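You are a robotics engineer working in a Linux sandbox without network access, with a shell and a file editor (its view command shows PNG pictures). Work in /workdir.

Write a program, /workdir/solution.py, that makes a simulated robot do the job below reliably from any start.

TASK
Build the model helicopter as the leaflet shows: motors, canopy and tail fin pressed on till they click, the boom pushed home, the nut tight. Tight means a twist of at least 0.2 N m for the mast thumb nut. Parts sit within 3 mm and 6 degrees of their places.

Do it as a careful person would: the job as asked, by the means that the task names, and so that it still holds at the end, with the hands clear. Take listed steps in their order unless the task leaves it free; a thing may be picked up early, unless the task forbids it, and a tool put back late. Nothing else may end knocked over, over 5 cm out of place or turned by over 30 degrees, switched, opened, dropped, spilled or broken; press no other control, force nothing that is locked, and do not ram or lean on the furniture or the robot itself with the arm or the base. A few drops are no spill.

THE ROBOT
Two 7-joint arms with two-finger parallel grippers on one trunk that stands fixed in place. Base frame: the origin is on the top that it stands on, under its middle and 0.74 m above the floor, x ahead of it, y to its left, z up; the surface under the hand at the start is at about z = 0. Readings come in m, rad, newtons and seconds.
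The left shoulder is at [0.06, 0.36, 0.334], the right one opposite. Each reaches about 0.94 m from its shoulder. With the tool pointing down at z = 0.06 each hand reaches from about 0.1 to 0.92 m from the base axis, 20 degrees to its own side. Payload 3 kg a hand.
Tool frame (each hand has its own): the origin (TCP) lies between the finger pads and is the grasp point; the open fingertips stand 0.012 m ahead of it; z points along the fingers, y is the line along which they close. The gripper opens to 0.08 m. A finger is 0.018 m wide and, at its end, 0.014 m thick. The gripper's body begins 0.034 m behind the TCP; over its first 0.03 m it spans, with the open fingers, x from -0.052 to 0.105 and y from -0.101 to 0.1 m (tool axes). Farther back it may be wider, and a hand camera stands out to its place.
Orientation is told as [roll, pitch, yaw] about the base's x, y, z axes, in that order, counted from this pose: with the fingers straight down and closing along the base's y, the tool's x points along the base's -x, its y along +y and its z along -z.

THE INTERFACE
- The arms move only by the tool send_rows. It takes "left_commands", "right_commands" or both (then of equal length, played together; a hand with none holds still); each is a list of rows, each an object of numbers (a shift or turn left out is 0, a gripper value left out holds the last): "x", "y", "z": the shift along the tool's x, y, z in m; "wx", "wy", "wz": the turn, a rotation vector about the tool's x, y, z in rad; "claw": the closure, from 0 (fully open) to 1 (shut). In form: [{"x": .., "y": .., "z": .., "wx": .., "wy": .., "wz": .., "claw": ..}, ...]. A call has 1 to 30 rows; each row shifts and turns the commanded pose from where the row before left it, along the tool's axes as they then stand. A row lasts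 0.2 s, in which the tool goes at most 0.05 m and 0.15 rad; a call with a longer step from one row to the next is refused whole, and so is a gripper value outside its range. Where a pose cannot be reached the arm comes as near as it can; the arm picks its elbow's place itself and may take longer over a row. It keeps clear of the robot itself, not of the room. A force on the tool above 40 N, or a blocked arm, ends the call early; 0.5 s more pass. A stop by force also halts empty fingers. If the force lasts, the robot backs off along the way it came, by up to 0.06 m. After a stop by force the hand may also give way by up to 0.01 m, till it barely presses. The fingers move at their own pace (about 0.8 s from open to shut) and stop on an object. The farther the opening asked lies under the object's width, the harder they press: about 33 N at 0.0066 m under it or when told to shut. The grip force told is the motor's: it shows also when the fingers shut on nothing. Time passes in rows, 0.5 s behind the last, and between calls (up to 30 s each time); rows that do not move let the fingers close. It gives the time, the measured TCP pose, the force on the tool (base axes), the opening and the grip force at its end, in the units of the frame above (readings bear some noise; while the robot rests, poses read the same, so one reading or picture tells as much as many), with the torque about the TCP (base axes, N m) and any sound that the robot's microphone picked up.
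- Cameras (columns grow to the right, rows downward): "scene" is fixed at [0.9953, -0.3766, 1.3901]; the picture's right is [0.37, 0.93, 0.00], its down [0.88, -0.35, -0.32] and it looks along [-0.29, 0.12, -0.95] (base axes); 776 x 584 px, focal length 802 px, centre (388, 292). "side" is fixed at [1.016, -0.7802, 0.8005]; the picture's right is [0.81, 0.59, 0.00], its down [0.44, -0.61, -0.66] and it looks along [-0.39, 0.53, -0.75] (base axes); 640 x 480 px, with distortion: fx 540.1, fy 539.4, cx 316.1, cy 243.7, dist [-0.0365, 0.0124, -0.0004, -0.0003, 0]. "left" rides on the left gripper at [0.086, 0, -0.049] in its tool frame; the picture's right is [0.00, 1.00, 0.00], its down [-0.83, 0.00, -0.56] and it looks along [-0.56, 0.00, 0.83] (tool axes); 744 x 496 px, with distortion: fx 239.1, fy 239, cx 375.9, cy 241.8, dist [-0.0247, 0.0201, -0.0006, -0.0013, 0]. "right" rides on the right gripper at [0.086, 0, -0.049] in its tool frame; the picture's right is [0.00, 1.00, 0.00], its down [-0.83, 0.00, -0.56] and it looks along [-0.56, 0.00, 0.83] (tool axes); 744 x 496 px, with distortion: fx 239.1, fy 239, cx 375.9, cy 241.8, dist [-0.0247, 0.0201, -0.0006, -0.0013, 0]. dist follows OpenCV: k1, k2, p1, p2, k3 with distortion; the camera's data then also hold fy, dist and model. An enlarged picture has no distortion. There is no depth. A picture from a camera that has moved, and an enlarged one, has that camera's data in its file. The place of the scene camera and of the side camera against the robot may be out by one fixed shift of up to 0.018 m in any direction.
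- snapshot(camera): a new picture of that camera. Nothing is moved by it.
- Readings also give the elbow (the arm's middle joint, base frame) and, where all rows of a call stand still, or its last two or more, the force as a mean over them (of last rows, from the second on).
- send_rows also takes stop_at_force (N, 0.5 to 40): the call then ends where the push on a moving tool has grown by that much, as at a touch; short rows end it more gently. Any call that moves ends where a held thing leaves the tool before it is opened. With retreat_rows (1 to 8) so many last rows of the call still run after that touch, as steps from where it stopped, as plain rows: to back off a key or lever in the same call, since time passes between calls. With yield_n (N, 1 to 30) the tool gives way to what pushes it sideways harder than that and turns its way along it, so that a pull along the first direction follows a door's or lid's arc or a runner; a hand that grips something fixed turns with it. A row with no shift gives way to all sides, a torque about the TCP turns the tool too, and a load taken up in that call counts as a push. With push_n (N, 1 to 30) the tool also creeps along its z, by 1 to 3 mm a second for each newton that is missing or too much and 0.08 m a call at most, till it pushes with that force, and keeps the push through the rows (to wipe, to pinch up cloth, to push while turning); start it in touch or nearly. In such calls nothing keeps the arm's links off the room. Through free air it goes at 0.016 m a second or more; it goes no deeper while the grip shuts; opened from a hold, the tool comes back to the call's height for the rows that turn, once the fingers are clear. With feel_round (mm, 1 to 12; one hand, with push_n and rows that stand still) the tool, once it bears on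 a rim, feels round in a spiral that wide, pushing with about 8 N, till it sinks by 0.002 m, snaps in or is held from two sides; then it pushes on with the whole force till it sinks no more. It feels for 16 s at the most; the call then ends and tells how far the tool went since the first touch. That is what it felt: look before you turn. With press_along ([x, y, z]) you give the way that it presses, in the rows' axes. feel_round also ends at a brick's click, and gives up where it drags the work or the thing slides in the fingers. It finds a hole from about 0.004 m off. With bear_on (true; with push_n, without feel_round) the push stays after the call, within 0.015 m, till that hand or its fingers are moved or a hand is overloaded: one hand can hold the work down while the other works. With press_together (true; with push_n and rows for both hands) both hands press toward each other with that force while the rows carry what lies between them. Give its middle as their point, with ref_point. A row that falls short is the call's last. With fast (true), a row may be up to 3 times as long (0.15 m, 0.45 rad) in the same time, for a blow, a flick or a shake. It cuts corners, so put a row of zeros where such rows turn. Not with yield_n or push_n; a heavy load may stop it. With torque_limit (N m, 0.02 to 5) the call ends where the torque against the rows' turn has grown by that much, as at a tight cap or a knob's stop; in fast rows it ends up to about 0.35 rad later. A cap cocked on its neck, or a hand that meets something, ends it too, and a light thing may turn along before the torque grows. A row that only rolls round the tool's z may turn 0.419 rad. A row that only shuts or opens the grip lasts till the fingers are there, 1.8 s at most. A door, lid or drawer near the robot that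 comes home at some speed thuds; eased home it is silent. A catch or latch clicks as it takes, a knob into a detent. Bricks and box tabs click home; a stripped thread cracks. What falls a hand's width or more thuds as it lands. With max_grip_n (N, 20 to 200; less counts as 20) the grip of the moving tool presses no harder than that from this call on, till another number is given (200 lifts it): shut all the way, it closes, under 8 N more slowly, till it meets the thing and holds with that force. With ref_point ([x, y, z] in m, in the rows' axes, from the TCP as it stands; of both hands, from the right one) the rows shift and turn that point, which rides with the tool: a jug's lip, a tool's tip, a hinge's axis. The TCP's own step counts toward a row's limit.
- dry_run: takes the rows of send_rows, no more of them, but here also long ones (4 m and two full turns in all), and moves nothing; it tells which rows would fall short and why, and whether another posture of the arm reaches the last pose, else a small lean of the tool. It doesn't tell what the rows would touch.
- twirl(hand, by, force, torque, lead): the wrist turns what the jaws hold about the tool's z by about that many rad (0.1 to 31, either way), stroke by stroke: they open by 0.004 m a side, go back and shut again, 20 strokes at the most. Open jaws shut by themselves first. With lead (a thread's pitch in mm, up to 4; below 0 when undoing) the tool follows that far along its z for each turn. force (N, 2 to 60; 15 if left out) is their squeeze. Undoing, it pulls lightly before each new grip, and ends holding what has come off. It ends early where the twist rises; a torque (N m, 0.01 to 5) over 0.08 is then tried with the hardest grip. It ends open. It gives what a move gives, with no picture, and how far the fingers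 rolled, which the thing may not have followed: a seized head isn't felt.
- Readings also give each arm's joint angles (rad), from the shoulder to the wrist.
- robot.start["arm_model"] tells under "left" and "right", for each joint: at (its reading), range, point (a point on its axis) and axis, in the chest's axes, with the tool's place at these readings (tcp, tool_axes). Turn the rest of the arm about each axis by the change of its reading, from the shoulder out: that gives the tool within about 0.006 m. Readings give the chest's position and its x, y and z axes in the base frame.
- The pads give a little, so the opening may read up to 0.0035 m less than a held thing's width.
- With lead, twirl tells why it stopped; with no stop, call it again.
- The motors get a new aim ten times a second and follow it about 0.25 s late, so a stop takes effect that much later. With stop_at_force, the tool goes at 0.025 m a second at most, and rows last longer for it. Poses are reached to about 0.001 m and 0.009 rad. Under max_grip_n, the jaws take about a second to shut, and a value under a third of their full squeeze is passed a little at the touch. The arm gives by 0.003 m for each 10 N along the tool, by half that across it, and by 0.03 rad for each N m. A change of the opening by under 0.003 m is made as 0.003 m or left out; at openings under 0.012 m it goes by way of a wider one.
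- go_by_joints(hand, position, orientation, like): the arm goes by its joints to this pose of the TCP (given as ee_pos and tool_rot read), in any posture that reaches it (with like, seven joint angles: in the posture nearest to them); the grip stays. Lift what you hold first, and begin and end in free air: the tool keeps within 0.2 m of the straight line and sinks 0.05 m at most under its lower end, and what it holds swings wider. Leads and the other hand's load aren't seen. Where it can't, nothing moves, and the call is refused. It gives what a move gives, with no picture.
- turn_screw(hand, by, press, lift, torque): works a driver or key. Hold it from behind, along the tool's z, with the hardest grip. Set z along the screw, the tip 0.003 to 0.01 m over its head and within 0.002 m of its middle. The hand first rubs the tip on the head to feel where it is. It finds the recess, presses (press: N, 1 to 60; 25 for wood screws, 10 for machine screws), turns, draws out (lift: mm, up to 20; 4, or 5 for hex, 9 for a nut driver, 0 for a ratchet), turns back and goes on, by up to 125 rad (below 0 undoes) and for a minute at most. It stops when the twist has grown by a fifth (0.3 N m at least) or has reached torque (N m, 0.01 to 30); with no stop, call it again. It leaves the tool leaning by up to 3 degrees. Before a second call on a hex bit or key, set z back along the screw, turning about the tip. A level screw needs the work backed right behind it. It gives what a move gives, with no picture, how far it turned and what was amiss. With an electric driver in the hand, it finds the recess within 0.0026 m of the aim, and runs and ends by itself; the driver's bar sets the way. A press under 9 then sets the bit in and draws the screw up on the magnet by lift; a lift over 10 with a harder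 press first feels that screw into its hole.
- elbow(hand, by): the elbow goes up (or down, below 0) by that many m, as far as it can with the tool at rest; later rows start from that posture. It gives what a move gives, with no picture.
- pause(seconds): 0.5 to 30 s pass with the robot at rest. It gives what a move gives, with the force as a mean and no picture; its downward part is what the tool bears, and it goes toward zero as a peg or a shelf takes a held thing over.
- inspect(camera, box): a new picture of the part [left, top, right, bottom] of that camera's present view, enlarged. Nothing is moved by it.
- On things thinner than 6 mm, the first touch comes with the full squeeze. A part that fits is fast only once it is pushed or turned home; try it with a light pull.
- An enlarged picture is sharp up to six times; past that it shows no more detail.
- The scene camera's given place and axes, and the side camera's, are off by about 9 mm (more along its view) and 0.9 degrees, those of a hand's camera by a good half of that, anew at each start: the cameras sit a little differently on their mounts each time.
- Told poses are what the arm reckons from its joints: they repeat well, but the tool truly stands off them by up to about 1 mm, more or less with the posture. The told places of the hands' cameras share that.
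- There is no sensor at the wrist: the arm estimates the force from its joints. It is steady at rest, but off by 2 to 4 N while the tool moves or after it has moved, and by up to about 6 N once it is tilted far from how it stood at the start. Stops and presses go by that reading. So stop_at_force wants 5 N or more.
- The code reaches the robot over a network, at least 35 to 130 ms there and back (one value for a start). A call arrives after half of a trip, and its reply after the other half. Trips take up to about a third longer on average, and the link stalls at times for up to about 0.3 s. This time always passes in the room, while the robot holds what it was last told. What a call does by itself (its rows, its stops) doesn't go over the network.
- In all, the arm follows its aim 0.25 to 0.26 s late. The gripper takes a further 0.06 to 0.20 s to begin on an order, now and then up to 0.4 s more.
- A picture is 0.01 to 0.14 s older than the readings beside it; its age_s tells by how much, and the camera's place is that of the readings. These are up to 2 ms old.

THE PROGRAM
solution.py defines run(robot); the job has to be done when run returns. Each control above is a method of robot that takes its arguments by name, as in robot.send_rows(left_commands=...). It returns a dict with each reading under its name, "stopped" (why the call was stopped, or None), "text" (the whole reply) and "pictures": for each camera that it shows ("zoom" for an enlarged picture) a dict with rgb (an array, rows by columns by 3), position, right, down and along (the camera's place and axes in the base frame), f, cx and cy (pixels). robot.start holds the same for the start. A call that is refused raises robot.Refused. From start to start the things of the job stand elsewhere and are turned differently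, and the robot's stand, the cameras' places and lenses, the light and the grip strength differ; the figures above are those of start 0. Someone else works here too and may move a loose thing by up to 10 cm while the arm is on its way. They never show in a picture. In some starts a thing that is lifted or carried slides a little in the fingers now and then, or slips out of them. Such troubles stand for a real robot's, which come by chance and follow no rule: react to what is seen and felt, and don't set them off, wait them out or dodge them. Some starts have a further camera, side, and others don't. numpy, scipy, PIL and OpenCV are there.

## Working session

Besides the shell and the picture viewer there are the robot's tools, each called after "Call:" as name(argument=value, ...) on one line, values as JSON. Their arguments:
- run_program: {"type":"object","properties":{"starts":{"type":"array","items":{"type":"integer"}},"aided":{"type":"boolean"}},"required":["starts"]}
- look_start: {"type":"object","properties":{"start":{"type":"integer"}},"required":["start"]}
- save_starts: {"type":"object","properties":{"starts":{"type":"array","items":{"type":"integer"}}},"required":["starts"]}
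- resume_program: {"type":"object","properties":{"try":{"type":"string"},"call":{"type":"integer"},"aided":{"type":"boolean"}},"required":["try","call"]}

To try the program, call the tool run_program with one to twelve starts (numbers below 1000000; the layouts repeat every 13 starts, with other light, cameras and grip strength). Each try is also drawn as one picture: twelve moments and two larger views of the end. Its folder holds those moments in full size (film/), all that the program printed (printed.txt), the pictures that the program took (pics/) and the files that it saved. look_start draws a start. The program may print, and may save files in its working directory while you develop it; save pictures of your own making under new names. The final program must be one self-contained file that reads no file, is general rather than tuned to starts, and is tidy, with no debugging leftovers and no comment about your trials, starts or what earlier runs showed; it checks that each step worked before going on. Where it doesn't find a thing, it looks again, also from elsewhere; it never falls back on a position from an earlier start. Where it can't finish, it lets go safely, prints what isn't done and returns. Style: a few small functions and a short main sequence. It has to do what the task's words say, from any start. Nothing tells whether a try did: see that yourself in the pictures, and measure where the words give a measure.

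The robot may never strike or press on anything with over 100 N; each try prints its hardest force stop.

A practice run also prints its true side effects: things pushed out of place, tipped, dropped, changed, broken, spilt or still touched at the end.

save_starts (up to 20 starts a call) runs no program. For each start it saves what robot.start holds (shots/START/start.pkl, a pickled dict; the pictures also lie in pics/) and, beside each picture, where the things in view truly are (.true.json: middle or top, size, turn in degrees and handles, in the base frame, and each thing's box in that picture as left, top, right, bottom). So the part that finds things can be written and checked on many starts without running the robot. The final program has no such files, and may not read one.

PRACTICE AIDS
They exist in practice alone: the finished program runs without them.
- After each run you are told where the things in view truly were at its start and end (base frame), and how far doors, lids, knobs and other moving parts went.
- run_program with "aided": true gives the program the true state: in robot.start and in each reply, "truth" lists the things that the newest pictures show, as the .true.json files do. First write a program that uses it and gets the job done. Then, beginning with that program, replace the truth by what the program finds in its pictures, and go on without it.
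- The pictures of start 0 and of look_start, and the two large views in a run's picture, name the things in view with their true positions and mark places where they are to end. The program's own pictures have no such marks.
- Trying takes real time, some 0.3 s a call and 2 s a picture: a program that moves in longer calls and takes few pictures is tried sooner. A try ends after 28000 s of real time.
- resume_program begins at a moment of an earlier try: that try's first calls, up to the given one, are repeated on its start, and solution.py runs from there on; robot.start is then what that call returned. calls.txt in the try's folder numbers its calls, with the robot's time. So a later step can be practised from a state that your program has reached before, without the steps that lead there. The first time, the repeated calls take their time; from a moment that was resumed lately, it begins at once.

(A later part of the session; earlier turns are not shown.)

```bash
    def travel(self, arm, goal):
        """Moves up, across and down, as low as the things on the way allow, with the other arm out of the way."""
        for other in self.arms:
            if other is not arm and not (other.part or other.steadies):
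                other.park()
        obstacles, shapes = self.obstacles(), [(BODY, np.eye(4)), *arm.shapes()]
        needed = min(14, self.room(shapes, goal, obstacles)) - 2
        for height in (70, 100, 140, 190, 240, 290):
            way = [level(z=max(0, height - pose[2, 3])) @ pose for pose in (arm.aim, goal)]
            poses = arm.path(way, 15)[len(arm.path(way[:1], 15)):]
            if all(self.room(shapes, pose, obstacles) > needed for pose in poses):
                break
        arm.move(*way, goal)


def drop_of(step):
    """How far above its seat a part has to be let go for the mast to stay clear of the hand."""
    return max(0, step.depth - step.hold[2] - 90)
EOF
cat > src/f_work.py <<'EOF'


# ---------------------------------------------------------------- looking closely

def measure(arm, what, bodies, pose, pivot, reach, spans, doubt, blockers=()):
    """Looks at the bodies within reach of a pivot and corrects their pose; spans and doubt are in the pivot's axes."""
    shape = Shape([apply(inv(pivot) @ pose, body) for body in bodies], max(0.5, min(reach / 50, 2)), reach)
    picture = arm.look(apply(pivot, shape.points), max(spans[:3]) + 2)
    picture.blockers += blockers
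    found, share = match([(picture, shape)], pivot, spans, doubt)
    if share < 0.25:
        raise Trouble(f'the {what} is not where it was')
    return found @ inv(pivot) @ pose, picture


def load_of(arm):
    return [(PARTS[arm.part], arm.pose @ arm.held)] if arm.part else []


def locate_part(bench, arm, name, point):
    """Corrects the pose of a loose part by a look around a point."""
    spans = (10, 10, 0, 0, 0, 10 * bool(PARTS[name].period))
    bench.loose[name], _ = measure(arm, name, PARTS[name].bodies, bench.loose[name], frame(point), 70, spans,
                                   (5, 5, 0.3, 0.02, 0.02, 9))


def locate_model(bench, arm, point, reach, without=None):
    """Corrects the pose of the helicopter by a look around a point: widely, or closely after that."""
    spans, doubt = ((12, 12, 0, 0, 0, 8), (5, 5, 0.5, 0.02, 0.02, 3)) if reach > 50 else (
        (2, 2, 0, 0, 0, 0), (1, 1, 0.02, 0.02, 0.02, 0.02))
    blockers = load_of(arm) + ([(PARTS[without], bench.poses()[without])] if without else [])
    pose, _ = measure(arm, 'helicopter', bench.model(without), bench.loose['chassis'], frame(point), reach, spans, doubt,
                      blockers)
    bench.loose['chassis'] = pose


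def locate_load(arm):
    """Corrects the pose of the carried part against the tool, as it may have slid between the pads."""
    part, pads = PARTS[arm.part], level(*arm.pose[:3, 3], heading_of(arm.pose))
    pose, picture = measure(arm, arm.part, part.bodies, arm.pose @ arm.held, pads, 110 if arm.part == 'boom' else 70,
                            (6, 0, 6, 0, 6, 4 * bool(part.period)), (2, 0.2, 1.5, 0.3, 2, 2))
    arm.held = inv(picture.tool) @ pose


def check(bench, step):
    """Makes sure by sight that a part sits in its place."""
    arm = min(bench.arms, key=lambda arm: norm(arm.aim[:2, 3] - bench.poses()[step.name][:2, 3]))
    part = PARTS[step.name]
    turn = yaw_of(inv(step.seat) @ bench.fitted[step.name])
    seat = bench.fitted[step.name] = step.seat @ level(yaw=round(turn / (part.period or 1)) * (part.period or 1))
    middle = apply(bench.loose['chassis'] @ seat, part.points.mean(0))
    bench.travel(arm, grip_pose((middle[0] - 35, middle[1], 250), 180, 0))
    locate_model(bench, arm, apply(bench.loose['chassis'], (0, 0, 40)), 130, step.name)
    expected, along = bench.loose['chassis'] @ seat, np.abs(step.way)
    pose, _ = measure(arm, step.name, part.bodies, expected, expected, 200, (*(2 + 8 * along), 0, 0, 14 * bool(part.period)),
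                      (*(0.4 + 3 * along), 0.5, 0.5, 5), [(Shape(bench.model(step.name), 20), bench.loose['chassis'])])
    miss = inv(expected) @ pose
    if norm(miss[:3, 3]) > 2.7 or norm(turn_of(miss)) > 5:
        raise Trouble(f'the {step.name} does not sit right')


# ---------------------------------------------------------------- handling

def approach(bench, arm, name, grip, opening):
    """Brings the hand to a pose against a part, corrected by a close look."""
    bench.travel(arm, level(z=45) @ bench.poses()[name] @ grip)
    arm.open_to(opening)
    point = (bench.poses()[name] @ grip)[:3, 3]
    if name in bench.loose:
        locate_part(bench, arm, name, point)
    else:
        locate_model(bench, arm, point, 100)
    goal = bench.poses()[name] @ grip
    arm.move(level(z=40) @ goal)
    arm.move(level(z=2) @ goal, step=5, stop_at_force=10)
    arm.settle(goal)


def grasp(bench, arm, name, grip, **options):
    width = width_of(name, grip)
    approach(bench, arm, name, grip, width + 14)
    arm.open_to(0, **options)
    if not max(1, width - 4) < arm.opening < width + 2.5:
        raise Trouble(f'the fingers missed the {name}')


def take(bench, arm, name, grip):
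    grasp(bench, arm, name, grip)
    arm.part, arm.held = name, inv(arm.pose) @ bench.loose.pop(name)
    arm.move(level(z=30) @ arm.aim, step=10)


def release(arm):
    arm.part = None
    arm.open_to(arm.opening + 9)
    arm.move(level(z=30) @ arm.aim, step=10)


def put_down(bench, arm, step):
    """Stands the carried part on a free spot of the mat."""
    spot = bench.free_spot(arm, step)
    bench.travel(arm, level(z=15) @ spot @ inv(arm.held))
    locate_load(arm)
    arm.move(level(z=8) @ spot @ inv(arm.held))
    arm.follow(spot @ inv(arm.held), step=1.5, stop_at_force=7)
    bench.loose[arm.part] = spot
    release(arm)


def steady(bench, step):
    """Has the other hand hold the helicopter still: by the fin against a twist, else down by its canopy."""
    if step.steady and not any(arm.steadies for arm in bench.arms):
        arm, grip = bench.best_grip(step.steady, [arm for arm in bench.arms if arm not in bench.workers(step)])
        grasp(bench, arm, step.steady.name, grip)
        arm.steadies = step.steady
        if step.steady is NOSE:
            arm.bear(arm.slanted(np.array((0, 0, -1))), 26)


def let_go(bench):
    """Frees the hand that steadies the helicopter."""
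    for arm in bench.arms:
        if arm.steadies:
            if arm.steadies is NOSE:
                arm.bear(arm.slanted(np.array((0, 0, -1))), 1)
            arm.steadies = None
            release(arm)
            arm.park()


def slide_on(arm, step, way, seated):
    """Slides the carried part from just before its entry toward its seat; tells how far short it has stopped."""
    def gap():
        return (seated[:3, 3] - arm.pose[:3, 3]) @ way

    for goal, pace in ((max(step.depth - 7, 0), 1.2), (drop_of(step), 4)):
        if gap() > goal + 1 and arm.follow(frame(-way * goal) @ seated, step=pace, stop_at_force=9):
            break
    if gap() > drop_of(step) + min(step.slack, 4.5) and step.seat[:2, 3].any() and arm.opening > 1:
        arm.bear(way, 24 if step.name == 'boom' else 11, feel_round=2.5)
    return gap()


def insert(bench, arm, step, seat):
    """Puts the carried part on the helicopter and lets go; where it is blocked, tries again a little aside."""
    way, width = bench.loose['chassis'][:3, :3] @ step.way, arm.opening

    def tool_at(gap):
        return frame(-way * gap) @ bench.loose['chassis'] @ seat @ inv(arm.held)

    entry = (bench.loose['chassis'] @ seat)[:3, 3] - way * step.depth
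    bench.travel(arm, bench.viewpoint(arm, tool_at(step.depth + 12), entry, way))
    steady(bench, step)
    locate_model(bench, arm, entry * (1, 1, 0) + (0, 0, 50), 130)
    locate_model(bench, arm, (bench.loose['chassis'] @ seat)[:3, 3] - way * step.depth, 30)
    bench.travel(arm, tool_at(step.depth + 12))
    for k in range(7):
        locate_load(arm)
        aside = frame(Rotation.from_rotvec(way * k * 2.4).apply(unit(np.cross(way, (1, 1, 1)))) * 1.5 * bool(k))
        arm.settle(aside @ tool_at(step.depth + 3), arm.held[:3, 3])
        gap = slide_on(arm, step, way, aside @ tool_at(0))
        if abs(arm.opening - width) > 2:
            raise Trouble(f'the {step.name} slipped out of the fingers')
        if gap < drop_of(step) + step.slack:
            bench.fitted[step.name] = frame(np.multiply(step.way, -max(0, gap - drop_of(step)))) @ seat
            return release(arm)
        arm.move(frame(-way * (step.depth + 12 - gap)) @ arm.aim, step=10)
    raise Trouble(f'the {step.name} does not go on')


def put_on(bench, step):
    """Takes a loose part to its seat, by way of a better place if it cannot be held as needed where it lies."""
    plan = bench.plan(step)
    if not plan:
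        arm, grip = bench.best_grip(step._replace(leans=(0, 20, 40), headings=(0, 90, 180, 270)), bench.arms)
        take(bench, arm, step.name, grip)
        put_down(bench, arm, step)
        plan = bench.plan(step)
    if not plan:
        raise Trouble(f'no grip gets the {step.name} to its place')
    arm, grip, seat = plan
    take(bench, arm, step.name, grip)
    arm.clicked = False
    insert(bench, arm, step, seat)
    if step.clicks and arm.clicked:
        bench.home.add(step.name)


def press(bench, step):
    """Presses a part with the fingertips, harder each time, till it clicks or is home."""
    place, opening = step.press
    steady(bench, step)
    arm, grip = bench.best_grip(step._replace(hold=place, leans=step.leans[:1] if step.steady else (20, 30)),
                                bench.workers(step), opening)
    approach(bench, arm, step.name, grip, opening)
    start, way = arm.aim, arm.slanted(bench.loose['chassis'][:3, :3] @ step.way)
    stroke, arm.clicked = 23.5 + step.slack, False
    for force in (18, 26, 34) if step.clicks else (28,):
        stopped = arm.follow(frame(stroke * way) @ start, step=stroke / 29.5, stop_at_force=force)
        arm.move(start, step=10)
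        if arm.clicked or (stopped and not step.clicks):
            bench.home.add(step.name)
            return arm.move(level(z=40) @ start)
    raise Trouble(f'the {step.name} does not go home')


def tighten(bench, step):
    """Runs the nut down, then twists it with a hard grip till the wrist feels that it is tight."""
    arm, grip = bench.best_grip(step._replace(headings=(0, 90, 180, 270)), bench.workers(step))
    steady(bench, step)
    approach(bench, arm, step.name, grip, 36)
    start, lowest = arm.aim, (bench.loose['chassis'] @ step.seat @ grip)[2, 3]
    for turns in (2, 4, 6, 8):
        arm.reply = arm.robot.twirl(hand=arm.side, by=4 * np.pi, lead=1.0, torque=0.2)
        arm.aim = arm.pose
        arm.settle(level(z=max(-turns, lowest - start[2, 3])) @ start)
        if start[2, 3] - turns < lowest - 1 or 'rose' in arm.reply['text']:
            break
    start = arm.aim
    for _ in range(16):
        slack = arm.twist()
        arm.open_to(0)
        stopped = arm.send([{'wz': 0.04}] * 30, torque_limit=0.3)
        twist = arm.twist() - slack
        arm.aim = arm.aim if stopped else arm.aim @ level(yaw=np.degrees(1.2))
        arm.open_to(34)
        arm.move(start)
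        if twist > 0.25:
            bench.home.add(step.name)
            return arm.move(level(z=30) @ start)
    raise Trouble('the nut does not get tight')


# ---------------------------------------------------------------- the job

def fit(bench, step):
    if step.name not in bench.fitted:
        put_on(bench, step)
    if step.press and step.name not in bench.home:
        press(bench, step)
    if step.name == 'nut' and step.name not in bench.home:
        tighten(bench, step)
    let_go(bench)
    check(bench, step)


def run(robot):
    bench = Bench(robot)
    for arm in bench.arms:
        arm.rise(330)
        arm.calibrate()
    bench.survey(PARTS)
    for step in STEPS:
        fit(bench, step)
    for arm in bench.arms:
        arm.park()
EOF
cat > dev/dbg.py <<'EOF'


# ======== dev only
import pickle, time, traceback
np.set_printoptions(suppress=True, precision=2, linewidth=170)
def p6(T): return np.r_[T[:3, 3], turn_of(T)]
def draw(items, out, cols=4, sc=.6):
    ims = []
    for tag, pic, shape, pose in items:
        im = cv2.resize(pic.rgb.clip(0, 255).astype(np.uint8), None, fx=sc * 744 / pic.size[0], fy=sc * 744 / pic.size[0], interpolation=cv2.INTER_AREA)
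        for u in pic.edges(shape, pose)[1] * sc * 744 / pic.size[0] - 0.5:
            cv2.circle(im, (int(u[0] * 16), int(u[1] * 16)), 9, (255, 0, 255), -1, cv2.LINE_AA, 4)
        cv2.putText(im, tag, (3, 14), 0, .5, (255, 255, 0), 1); ims.append(im)
    h = max(i.shape[0] for i in ims); w = max(i.shape[1] for i in ims)
    W = np.zeros((h * ((len(ims) + cols - 1) // cols), w * cols, 3), np.uint8)
    for k, i in enumerate(ims): W[(k // cols) * h:(k // cols) * h + i.shape[0], (k % cols) * w:(k % cols) * w + i.shape[1]] = i
    cv2.imwrite(out, W[..., ::-1])
LOG, NOW = [], dict(tag='', calls=0, step='', clock=0)
NAMES = {'chassis': 'helicopter chassis', 'battery': 'flight battery', 'canopy': 'helicopter canopy', 'white gear': 'white main gear', 'grey gear': 'grey main gear',
         'sleeve': 'mast sleeve', 'boom': 'tail boom', 'fin': 'tail fin', 'nut': 'mast thumb nut'}
def say(*a): print('%4d %4.0fs' % (NOW['calls'], NOW['clock']), *a)
class Spy:
    def __init__(s, robot): s._r = robot; s.start = robot.start; s.Refused = robot.Refused
    def __getattr__(s, name):
        def call(**k):
            r = getattr(s._r, name)(**k); NOW['calls'] += 1; NOW['clock'] = r.get('clock', NOW['clock'])
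            if 'truth' in r and r['truth']: NOW.setdefault('truth', {}).update({t['name']: t for t in r['truth']})
            side = k.get('hand') or ('left' if 'left_commands' in k else 'right')
            extra = [l[:110] for l in r['text'].split('\n') if l.startswith(('heard', 'stopped', 'fingers', 'the right', 'the left'))]
            if name == 'dry_run':
                if 'every row is in reach' not in r['text']: say('   dry', side, r['text'][:150].replace('\n', ' '))
            elif extra or 'push_n' in k or 'torque_limit' in k:
                say('   ', name, side, {a: b for a, b in k.items() if a in ('push_n', 'stop_at_force', 'feel_round', 'torque_limit')}, np.array(r.get(side + '_ee_pos', 0)) * 1000, 'F', r.get(side + '_ft_force'), 'open', r.get(side + '_opening'), extra)
            return r
        return call
def hook(owner, name, after=None, before=None):
    old = getattr(owner, name) if owner else globals()[name]
    def new(*a, **k):
        if before: before(*a, **k)
        out = old(*a, **k)
        if after: after(out, *a, **k)
        return out
    setattr(owner, name, new) if owner else globals().__setitem__(name, new)
def _m(out, views, expected, spans, doubt, step=2.0):
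    import sys
    names = [f.name for f in traceback.extract_stack()[:-2] if f.name not in ('new', 'measure')]
    tag = names[-1].replace('locate_', '') + ':' + names[-2] + ' ' + NOW['step']
    say('  fit', len(LOG), tag, 'sh %.2f' % out[1], 'd', p6(inv(expected) @ out[0]), 'at', out[0][:3, 3])
    LOG.append((f'{len(LOG)} {tag} {out[1]:.2f}', views[-1][0], views[-1][1], out[0], expected, spans, doubt))
hook(None, 'match', _m)
def _t(name):
    t = NOW.get('truth', {}).get(NAMES.get(name, name))
    return t and (t['centre'], t['yaw'], t['tilt'], t['foot_top_z'])
def _step(bench, step):
    NOW['step'] = step.name; say('=====', step.name)
    pickle.dump((NOW['calls'], state_of(bench)), open(f'state_{NOW["calls"]}.pkl', 'wb'))
def state_of(b): return dict(loose=dict(b.loose), fitted=dict(b.fitted), home=set(b.home), board=b.board, pegs=b.pegs[::3], arms=[dict(mount=a.mount, correction=a.correction, aim=a.aim, shoulder=a.shoulder, lens={k: v for k, v in a.lens.items() if k in ('f', 'cx', 'cy')}) for a in b.arms])
hook(None, 'fit', before=_step, after=lambda o, b, s: _t(s.name) and say('  TRUTH', _t(s.name), _t('chassis')))
hook(None, 'find', lambda o, v, p, *a: say('  find', [n for n in PARTS if PARTS[n] is p], '%.2f' % o[1], o[0] is not None and np.r_[o[0][:3, 3], yaw_of(o[0]), o[0][2, 2]]))
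def _g(arm, pose, grip): return f'{arm.side} head {arm.heading(pose @ grip):.0f} lean {np.degrees(np.arccos(np.clip(-(pose @ grip)[2, 2], -1, 1))):.0f}'
hook(Bench, 'plan', lambda o, b, s: say('  plan', o and (_g(o[0], b.loose[s.name], o[1]), _g(o[0], b.loose['chassis'] @ o[2], o[1]))))
hook(Bench, 'best_grip', lambda o, b, s, *a: say('  grip', s.name, _g(o[0], b.poses()[s.name], o[1])))
hook(Bench, 'viewpoint', lambda o, b, arm, hover, *a: say('  view', apply(level(yaw=-heading_of(hover)), o[:3, 3] - hover[:3, 3])))
hook(Bench, 'free_spot', lambda o, *a: say('  spot', o[:3, 3], yaw_of(o)))
hook(None, 'slide_on', lambda o, arm, s, way, seated: say('  GAP %.1f' % (o - drop_of(s)), 'lateral', (arm.pose - seated)[:3, 3], 'F', arm.reply[arm.side + '_ft_force']))
hook(None, 'grasp', lambda o, b, arm, n, g, **k: say('  held', n, '%.1f of %.1f' % (arm.opening, width_of(n, g)), arm.reply[arm.side + '_gripper_force']))
hook(Arm, 'twist', lambda o, a: say('  twist %.2f' % o, _t('nut')))
_init = Trouble.__init__
Trouble.__init__ = lambda s, *a: (say('TROUBLE', *a), _init(s, *a))[1]
def save():
    enc = lambda p: dict(rgb=cv2.imencode('.png', p.rgb.clip(0, 255).astype(np.uint8))[1], f=p.f, cx=p.centre[0], cy=p.centre[1])
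    pickle.dump([(t, enc(p), p.pose, getattr(p, 'tool', None), [(b.bodies, T) for b, T in p.blockers], s.bodies, s.radius, *rest) for t, p, s, *rest in LOG], open('log.pkl', 'wb'))
_run = run
def run(robot):
    t = time.time()
    try: _run(Spy(robot))
    except Trouble: traceback.print_exc(limit=-4)
    finally: save(); say('END real %.0f s' % (time.time() - t))
EOF
dev/mk.sh
cat > dev/s4.py <<'EOF'
import sys, time, pickle
exec(open('solution.py').read())
class Fake:
    Refused = Exception
    def __init__(s, k): s.start = pickle.load(open(f'shots/{k}/start.pkl', 'rb'))
    def dry_run(s, **k): return dict(text='every row is in reach')
def bench_of(k):
    S = pickle.load(open(f'runs/020_start{k}/S.pkl', 'rb')); b = Bench(Fake(k))
    for arm in b.arms:
        arm.overview = lambda x, y, a=arm: TopView([Picture(d, p) for d, p, _ in S['tiles'][a.side]], (x - 250, y - 380), (500, 760))
    b.survey(PARTS); return b
if __name__ == '__main__':
  for k in sys.argv[1:]:
    t = time.time(); b = bench_of(k); print('survey %.0fs' % (time.time() - t))
    for st in STEPS:
        t = time.time(); print(st.name); pl = b.plan(st)
        if not pl:
            arm, grip = b.best_grip(st._replace(leans=(0, 20, 40), headings=(0, 90, 180, 270)), b.arms)
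            arm.aim = b.loose.pop(st.name) @ grip; arm.part, arm.held = st.name, inv(grip); arm.reply = dict(arm.reply, **{arm.side + '_opening': .044})
            b.loose[st.name] = b.free_spot(arm, st); arm.part = None; pl = b.plan(st)
        arm, grip, seat = pl; del b.loose[st.name]; arm.part, arm.held = st.name, inv(grip); arm.reply = dict(arm.reply, **{arm.side + '_opening': width_of(st.name, grip) / 1000})
        way = b.loose['chassis'][:3, :3] @ st.way; T = b.loose['chassis'] @ seat
        b.viewpoint(arm, frame(-way * (st.depth + 12)) @ T @ grip, T[:3, 3] - way * st.depth, way); arm.part = None
        if st.steady: b.best_grip(st.steady, [a for a in b.arms if a not in b.workers(st)])
        b.fitted[st.name] = seat
        if st.press: b.best_grip(st._replace(hold=st.press[0], leans=st.leans[:1] if st.steady else (20, 30)), b.workers(st), st.press[1])
        print('        width %.1f  %.1fs' % (width_of(st.name, grip), time.time() - t))
EOF
python3 dev/s4.py 0 2>&1 | sed 's/^   0    0s//'
```

```text
   fit 0 survey:bench_of  sh 0.80 d [ -27.11 -122.21    0.06   -0.     -0.      0.12] at [ 532.89 -232.21    9.06]
   find [] 0.59 [ 503.36 -261.78    9.06   89.7     1.  ]
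   find ['black rotor'] 0.45 [ 532.53 -620.39    9.07   -0.19    1.  ]
   find ['yellow rotor'] 0.59 [ 533.4  -561.04    9.07    0.      1.  ]
   find ['boom'] 0.72 [647.65 -31.82  21.06  90.     1.  ]
   find ['canopy'] 0.16 [ 653.7  -471.28    9.07  -88.69    1.  ]
   find ['white gear'] 0.60 [446.84 139.87   9.05   0.     1.  ]
   find ['grey gear'] 0.63 [550.34 140.08   9.06   0.     1.  ]
   find ['balance bar'] 0.61 [ 512.63 -504.24    9.07    0.      1.  ]
   find ['battery'] 0.55 [ 422.16 -427.3     9.06   93.47    1.  ]
   find ['swash plate'] 0.61 [ 643.99 -222.06    9.06   36.      1.  ]
   find ['blue motor'] 0.50 [ 643.39 -286.43    9.07    0.      1.  ]
   find ['red motor'] 0.55 [ 643.5  -341.93    9.07    0.      1.  ]
   find ['nut'] 0.44 [ 644.27 -106.39    9.06    0.      1.  ]
   find ['fin'] 0.61 [566.96  42.37   9.06  88.78   1.  ]
   find ['sleeve'] 0.72 [ 642.43 -162.3     9.06    0.      1.  ]
 TROUBLE not found: canopy
Traceback (most recent call last):
  File "/workdir/dev/s4.py", line 14, in <module>
    t = time.time(); b = bench_of(k); print('survey %.0fs' % (time.time() - t))
                         ~~~~~~~~^^^
  File "/workdir/dev/s4.py", line 11, in bench_of
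    b.survey(PARTS); return b
    ~~~~~~~~^^^^^^^
  File "<string>", line 666, in survey
Trouble: not found: canopy
```

```bash
cd /workdir; ls; ls dev src runs; wc -l src/*.py dev/dbg.py; cat dev/mk.sh; cat src/a_geo.py src/b_models.py
```

```text
dev
m.png
m0.png
m1.png
old
pics
runs
shots
solution.py
src
start0
dev:
c1.py
c2.py
c3.py
c4.py
c5.py
c6.py
c7.py
c8.py
c9.py
core.py
dbg.py
e1.py
e2.py
e3.py
e4.py
e5.py
geo.py
lib.py
mk.sh
mont.py
p_ch.pkl
p_ch2.pkl
p_f.pkl
s1.py
s2.py
s3.py
s4.py
show.py
t1.py
t2.py
t3.py
x0.py
x1.py
x10.py
x11.py
x12.py
x2.py
x3.py
x4.py
x5.py
x6.py
x7.py
x8.py
x9.py

runs:
002_start3
003_start3
004_start3
005_start3
006_start3
007_start3
008_start3
009_start3
010_start3
011_start3
012_start3
013_start3
014_start3
015_start3
016_start3
017_start3
018_start3
019_start3
020_start0
020_start1
020_start10
020_start11
020_start2
020_start3
020_start4
020_start5
020_start6
020_start7
020_start8
020_start9

src:
a_geo.py
b_models.py
c_see.py
d_arm.py
e_plan.py
f_work.py
  120 src/a_geo.py
  141 src/b_models.py
  177 src/c_see.py
  182 src/d_arm.py
  162 src/e_plan.py
  256 src/f_work.py
   78 dev/dbg.py
 1116 total
#!/bin/bash
# usage: mk.sh experiment.py
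cd /workdir; cat src/a_geo.py src/b_models.py src/c_see.py src/d_arm.py src/e_plan.py src/f_work.py > dev/core.py; cat dev/core.py dev/dbg.py "$@" > solution.py; python3 -c "import ast;ast.parse(open('/workdir/solution.py').read())"
"""Builds the model helicopter. Lengths are in mm, angles in degrees, forces in N."""
import functools
import itertools
import re
from typing import NamedTuple

import cv2
import numpy as np
from numpy.linalg import inv, norm
from scipy.spatial import cKDTree
from scipy.spatial.transform import Rotation


class Trouble(Exception):
    """A step did not work."""


# ---------------------------------------------------------------- geometry

def frame(place=(0, 0, 0), turn=(0, 0, 0)):
    """Pose from a place and a rotation vector."""
    pose = np.eye(4)
    pose[:3, :3] = Rotation.from_rotvec(turn, degrees=True).as_matrix()
    pose[:3, 3] = place
    return pose


def level(x=0.0, y=0.0, z=0.0, yaw=0.0):
    return frame((x, y, z), (0, 0, yaw))


def turn_of(pose):
    return Rotation.from_matrix(pose[:3, :3]).as_rotvec(degrees=True)


def yaw_of(pose):
    return np.degrees(np.arctan2(pose[1, 0], pose[0, 0]))


def apply(pose, points):
    return np.asarray(points) @ pose[:3, :3].T + pose[:3, 3]


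def unit(vectors):
    return vectors / (norm(vectors, axis=-1, keepdims=True) + 1e-12)


def grid(spans, step):
    return np.array(list(itertools.product(*(np.arange(-(s // step), s // step + 1) * step for s in spans))), float)


def lathe(profile, x=0, y=0, sides=32):
    """Upright body of revolution from (radius, height) pairs."""
    a = np.arange(sides) * 2 * np.pi / sides
    return np.array([np.c_[x + r * np.cos(a), y + r * np.sin(a), np.full(sides, z)] for r, z in profile])


def rod(profile, y=0, z=0):
    """Body of revolution along x from (radius, x) pairs."""
    return lathe(profile, y, z, 12)[..., [2, 0, 1]]


def disc(radius, z, x=0):
    return lathe([(radius, z), (radius, z + 0.02)], x)


def prism(outline, low, high, axis=2):
    return np.array([np.insert(np.array(outline, float), axis, end, axis=1) for end in (low, high)])


def box(x0, x1, y0, y1, z0, z1):
    return prism([(x0, y0), (x1, y0), (x1, y1), (x0, y1)], z0, z1)


class Shape:
    """A union of convex bodies, each a stack of outlines, with points on its edges within reach of its origin."""

    def __init__(self, bodies, step=1.0, reach=np.inf):
        self.bodies, self.hulls, edges = bodies, [], []
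        for corner in bodies:
            ahead, sides = np.roll(corner, -1, 1), corner.shape[1]
            caps = np.repeat(unit(np.cross(corner, ahead).sum(1))[:, None], sides, 1)
            walls = unit(np.cross(ahead[1:] - corner[:-1], corner[1:] - ahead[:-1]))
            normal = np.concatenate([caps[:1], walls, caps[-1:]])
            outward = np.concatenate([corner[:1], corner]) - corner.mean((0, 1))
            normal *= np.sign((outward * normal).sum(-1, keepdims=True))
            edges += [np.stack([corner, ahead, normal[:-1], normal[1:]], 2),
                      np.stack([corner[:-1], corner[1:], normal[1:-1], np.roll(normal[1:-1], 1, 1)], 2)]
            planes = normal.reshape(-1, 3)[sides - 1:1 - sides]
            self.hulls.append((planes, (corner.reshape(-1, 3) @ planes.T).max(0)))
        edges = np.concatenate([e.reshape(-1, 4, 3) for e in edges])
        counts = np.ceil((norm(edges[:, 1] - edges[:, 0], axis=1) - 0.1) / step).clip(0).astype(int)
        share = np.concatenate([(np.arange(n) + 0.5) / n for n in counts if n])[:, None]
        edges = np.repeat(edges, counts, 0)
        points = edges[:, 0] * (1 - share) + edges[:, 1] * share
        self.points, edges = (values[norm(points, axis=1) < reach] for values in (points, edges))
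        self.tangents, self.faces = unit(edges[:, 1] - edges[:, 0]), edges[:, 2:]
        self.radius = norm(self.points, axis=1).max()

    def distance(self, points):
        """How far the nearest of the points stays away."""
        return min((points @ planes.T - offsets).max(1).min() for planes, offsets in self.hulls)

    def hides(self, points, eye):
        hidden = np.zeros(len(points), bool)
        for planes, offsets in self.hulls:
            rate = (eye - points) @ planes.T
            cross = (offsets - 0.1 - points @ planes.T) / np.where(rate == 0, 1e-9, rate)
            hidden |= np.where(rate < 0, cross, 0).max(1) < np.where(rate >= 0, cross, 1).min(1).clip(max=1)
        return hidden

    def outline(self, pose, eye, others=()):
        """Points and tangents of the edges that show from the eye, with other (shape, pose) in the way."""
        facing = ((apply(inv(pose), eye) - self.points)[:, None] * self.faces).sum(2) > 0
        sharp = (self.faces[:, 0] * self.faces[:, 1]).sum(1) < 0.8
        shown = np.flatnonzero((facing[:, 0] != facing[:, 1]) | (sharp & facing[:, 0]))
        for shape, at in [(self, pose), *others]:
            shown = shown[~shape.hides(apply(inv(at) @ pose, self.points[shown]), apply(inv(at), eye))]
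        return apply(pose, self.points[shown]), self.tangents[shown] @ pose[:3, :3].T


# ---------------------------------------------------------------- the hand and the kit

CAMERA = frame((86, 0, -49)) @ frame(turn=(0, -34.23, 0)) @ level(yaw=90)


def fingers(opening):
    def section(x, y0, y1, z):
        return [(-x, y0, z), (x, y0, z), (x, y1, z), (-x, y1, z)]
    pad = [(-8.7, -5.7), (8.7, -5.7), (8.7, 9.7), (5.95, 11.86), (-5.95, 11.86), (-8.7, 9.7)]
    root = [(11.64, -33), (11.64, -24), (12.64, -23), (16.5, -23), (17.54, -24), (17.54, -33)]
    bodies = [prism(pad, 0, 9.53, 1), prism(pad, 9.53, 14.44, 1), prism(root, -10.41, 10.41, 0),
              np.array([section(8.7, 8.19, 15.74, -5.7), section(10.41, 17.54, 25.34, -22.68)]),
              box(-10.41, 10.41, 17.54, 25.33, -33, -22.68)]
    return [(body + (0, opening / 2, 0)) * (1, side, 1) for body in bodies for side in (1, -1)]


HAND = [box(-20, 20, -101, 101, -60, -34), box(-32, 32, -103, 103, -100, -60), box(-53, -30, -16, 16, -81, -46),
        prism([(92.7, -50.5), (107.9, -71), (89.1, -83), (74.2, -63.9)], -12.5, 12.5, 1),
        prism([(78, -69.6), (82, -78), (30.7, -98), (27, -90)], -6, 6, 1),
        lathe([(46, -150), (46, -100)], sides=12), lathe([(90, -300), (135, -230), (135, -180), (70, -125)], sides=12)]


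# Colours against the mat's, as logarithms of brightness, red over green and blue over green.
BLACK, GREY, WHITE, GREEN = (-0.38, 0.11, 0.1), (0.29, 0.1, 0.1), (0.77, 0.12, 0.07), (0.14, -0.42, -0.31)
RED, BLUE, YELLOW, BRASS = (-0.3, 0.95, 0.02), (-0.05, -0.35, 0.6), (0.43, 0.27, -0.8), (-0.06, 0.36, -0.85)


class Part(Shape):
    """A shape with a colour on some of its bodies; it looks the same again after a turn by period (0 if round)."""

    def __init__(self, colour, period, painted, plain=(), stands=(0,)):
        super().__init__([*painted, *plain])
        self.colour, self.period, self.painted, self.stands = np.array(colour), period, painted, stands


def hub(radius, height):
    return [lathe([(radius, 0), (radius, height - 0.5), (radius - 0.5, height)]), disc(3.3, height)]


def gear(colour):
    return Part(colour, 0, [lathe([(31, 0), (31, 4)])], hub(9, 14))


def motor(colour, top):
    return Part(colour, 0, [lathe([(9, 13.7), (9, 27.2), (8.2, 28)])],
                [lathe([(9, 0), (9, 13.7)]), lathe([(4.2, top - 7), (4.2, top)])])


def rotor(colour, hand):
    pieces = ([(9, 4.6), (30, 5.4), (30, -7), (9, -4.6)],
              [(30, 5.4), (50, 15), (143, 9), (148, -4), (145, -7), (52, -9.4), (30, -7)])
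    blades = [prism(np.array(piece) * (end, end * hand), 0.5, 3) for piece in pieces for end in (1, -1)]
    return Part(colour, 180, blades, hub(9, 16))


def canopy():
    a = np.radians(np.linspace(0, 180, 19))
    across, up = np.sign(np.cos(a)) * np.abs(np.cos(a)) ** 0.57, np.abs(np.sin(a)) ** 0.57
    sections = zip((0, 12, 24, 38, 52, 64, 74, 84), (24, 24.5, 24.5, 24, 23, 20.6, 15.7, 2.5),
                   (41.5, 42.6, 42, 39, 33, 28, 20, 4))
    shell = np.array([np.c_[np.full(19, -x), width * across, height * up] for x, width, height in sections])
    under = 0.97 * shell + 0.03 * shell.mean((0, 1))
    return Part(RED, 360, [under[:2], under[5:]], [shell])


PARTS = {
    'chassis': Part(BLACK, 360, [box(-112, 87, -24, 24, 28, 32)], [
        box(51, 87, -9.5, 9.5, 32, 51), box(87, 87.02, -5.1, 5.1, 36.3, 46.7),
        lathe([(11, 32), (9, 62)]), lathe([(3, 62), (3, 188), (2, 189)]),
        box(-101.9, -99.7, -15.1, 15.1, 32, 38), box(-54.3, -52.1, -15.1, 15.1, 32, 38),
        box(-101.9, -52.1, -15.1, -12.9, 32, 38), box(-101.9, -52.1, 12.9, 15.1, 32, 38),
        *(lathe([(12.5, 32), (12.5, 44)], x) for x in (-36, 36)), *(disc(10.5, 44, x) for x in (-36, 36)),
        *(rod([(2.6, -80), (2.6, 90)], y, 2.6) for y in (-42, 42))]),
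    'black rotor': rotor(BLACK, -1), 'yellow rotor': rotor(YELLOW, 1),
    'boom': Part(WHITE, 360, [box(0, 190, -4.9, 4.9, 0, 9.6), *(
        prism([(127, 0), (145, 0), (153, 32 * end), (143, 32 * end)], 9.6, 11.6) for end in (1, -1))],
        [lathe([(2.5, 9.6), (2.5, 17), (1.5, 18)], 180)], stands=(12, 0)),
    'canopy': canopy(),
    'white gear': gear(WHITE), 'grey gear': gear(GREY),
    'balance bar': Part(BLACK, 180, [
        hub(8, 14)[0], *(rod([(4, 66 * end), (4, 82 * end), (2, 84 * end)], 0, 4) for end in (1, -1))],
        [disc(3.3, 14), rod([(1.2, -66), (1.2, 66)], 0, 4)]),
    'battery': Part(GREEN, 180, [
        np.array([box(c - 22, 22 - c, c - 12, 12 - c, z, z)[0] for c, z in ((0, 0), (0, 19), (1, 20))])]),
    'swash plate': Part(BLUE, 90, [lathe([(15, 0), (15, 6)])], hub(9, 14) + [
        lathe([(1.5, 6), (1.5, 9)], x, y, 12) for x, y in ((12, 0), (0, 12), (-12, 0), (0, -12))]),
    'blue motor': motor(BLUE, 48), 'red motor': motor(RED, 35),
    'nut': Part(BRASS, 0, [lathe([(11, 0), (11, 12.5)])],
                [lathe([(9.8, 12.5), (9.2, 15.1), (7.5, 17.3), (4.9, 19), (1.7, 19.9)])]),
    'fin': Part(RED, 360, [lathe([(7, 0), (7, 11)]), prism([(-7, 11), (8.5, 11), (19, 42), (8, 42)], -1.8, 1.8, 1)]),
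    'sleeve': Part(WHITE, 0, [disc(6, 26)], hub(6.5, 26)),
}
MAT = 9
BOARD = Shape([box(-165 + rim, 165 - rim, -420 + rim, 420 - rim, 0, 0.02) for rim in (0, 8)], 4)

ANY, LENGTHWISE = tuple(range(0, 360, 15)), tuple(a + b for a in (0, 180) for b in range(-60, 61, 15))


class Step(NamedTuple):
    """How a part is held, and where it goes in the chassis frame (x toward the tail, z up the mast)."""
    name: str
    seat: np.ndarray
    depth: float                # from the first touch to the seat
    hold: tuple                 # the grasp point, in the part's frame
    leans: tuple = (42,)
    headings: tuple = ANY       # of the hand against the part
    way: tuple = (0, 0, -1)     # in which the part goes on
    slack: float = 3.5          # how far short of its seat it may stop when it has gone on properly
    press: tuple = ()           # the tool's place and opening for pressing it home
    clicks: bool = False
    steady: 'Step' = None       # what the other hand holds meanwhile


def on_mast(name, height, hold, yaw=0, **more):
    return Step(name, level(z=height, yaw=yaw), 189 - height, (0, 0, hold), **more)


BOOM = level(55, 0, 36.7) @ frame(turn=(0, 0.7, 0))
NOSE, TAIL = Step('canopy', None, 0, (-24, 0, 22), (42,), (0,)), Step('fin', None, 0, (0, 0, 14.5), (0,), (0,))
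STEPS = [
    Step('red motor', level(-36, 0, 32), 12, (0, 0, 27.5), (20, 30), press=((0, 0, 50), 0), clicks=True),
    Step('blue motor', level(36, 0, 32), 12, (0, 0, 27.5), (20, 30), press=((0, 0, 63), 0), clicks=True),
    Step('battery', level(-77, 0, 32), 6, (0, 0, 21), (30, 45), (0, 180), slack=3),
    Step('canopy', level(-50.7, 0, 32), 20, (-26, 0, 22), (15, 30), (0, 180), slack=4.5,
         press=((-16, 0, 58), 0), clicks=True),
    on_mast('white gear', 62, 19), on_mast('grey gear', 76, 19), on_mast('swash plate', 89.7, 14.5),
    Step('boom', BOOM, 32, (100, 0, 5), (0, 15), (0, 180), (-1, 0, 0), 20, ((204, 0, 11), 0), steady=NOSE),
    Step('fin', BOOM @ level(180, 0, 9.6), 8, (0, 0, 24), (0, 15), (0, 180), slack=3,
         press=((0, 0, 25.5), 7), clicks=True, steady=NOSE),
    on_mast('black rotor', 103.5, 18.5, headings=LENGTHWISE), on_mast('sleeve', 119.4, 22),
    on_mast('yellow rotor', 145.3, 18.5, headings=LENGTHWISE),
    on_mast('balance bar', 161.2, 20, 90, headings=LENGTHWISE),
    on_mast('nut', 177, 13.5, leans=(0,), slack=8.5, steady=TAIL),
]


def width_of(name, grip):
    """The part's width between the pads, with the tool at the given pose against it."""
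    x, y, z = apply(inv(grip), PARTS[name].points).T
    return np.ptp(y[(np.abs(x) < 8) & (np.abs(y) < 40) & (z > -6) & (z < 11)])
```

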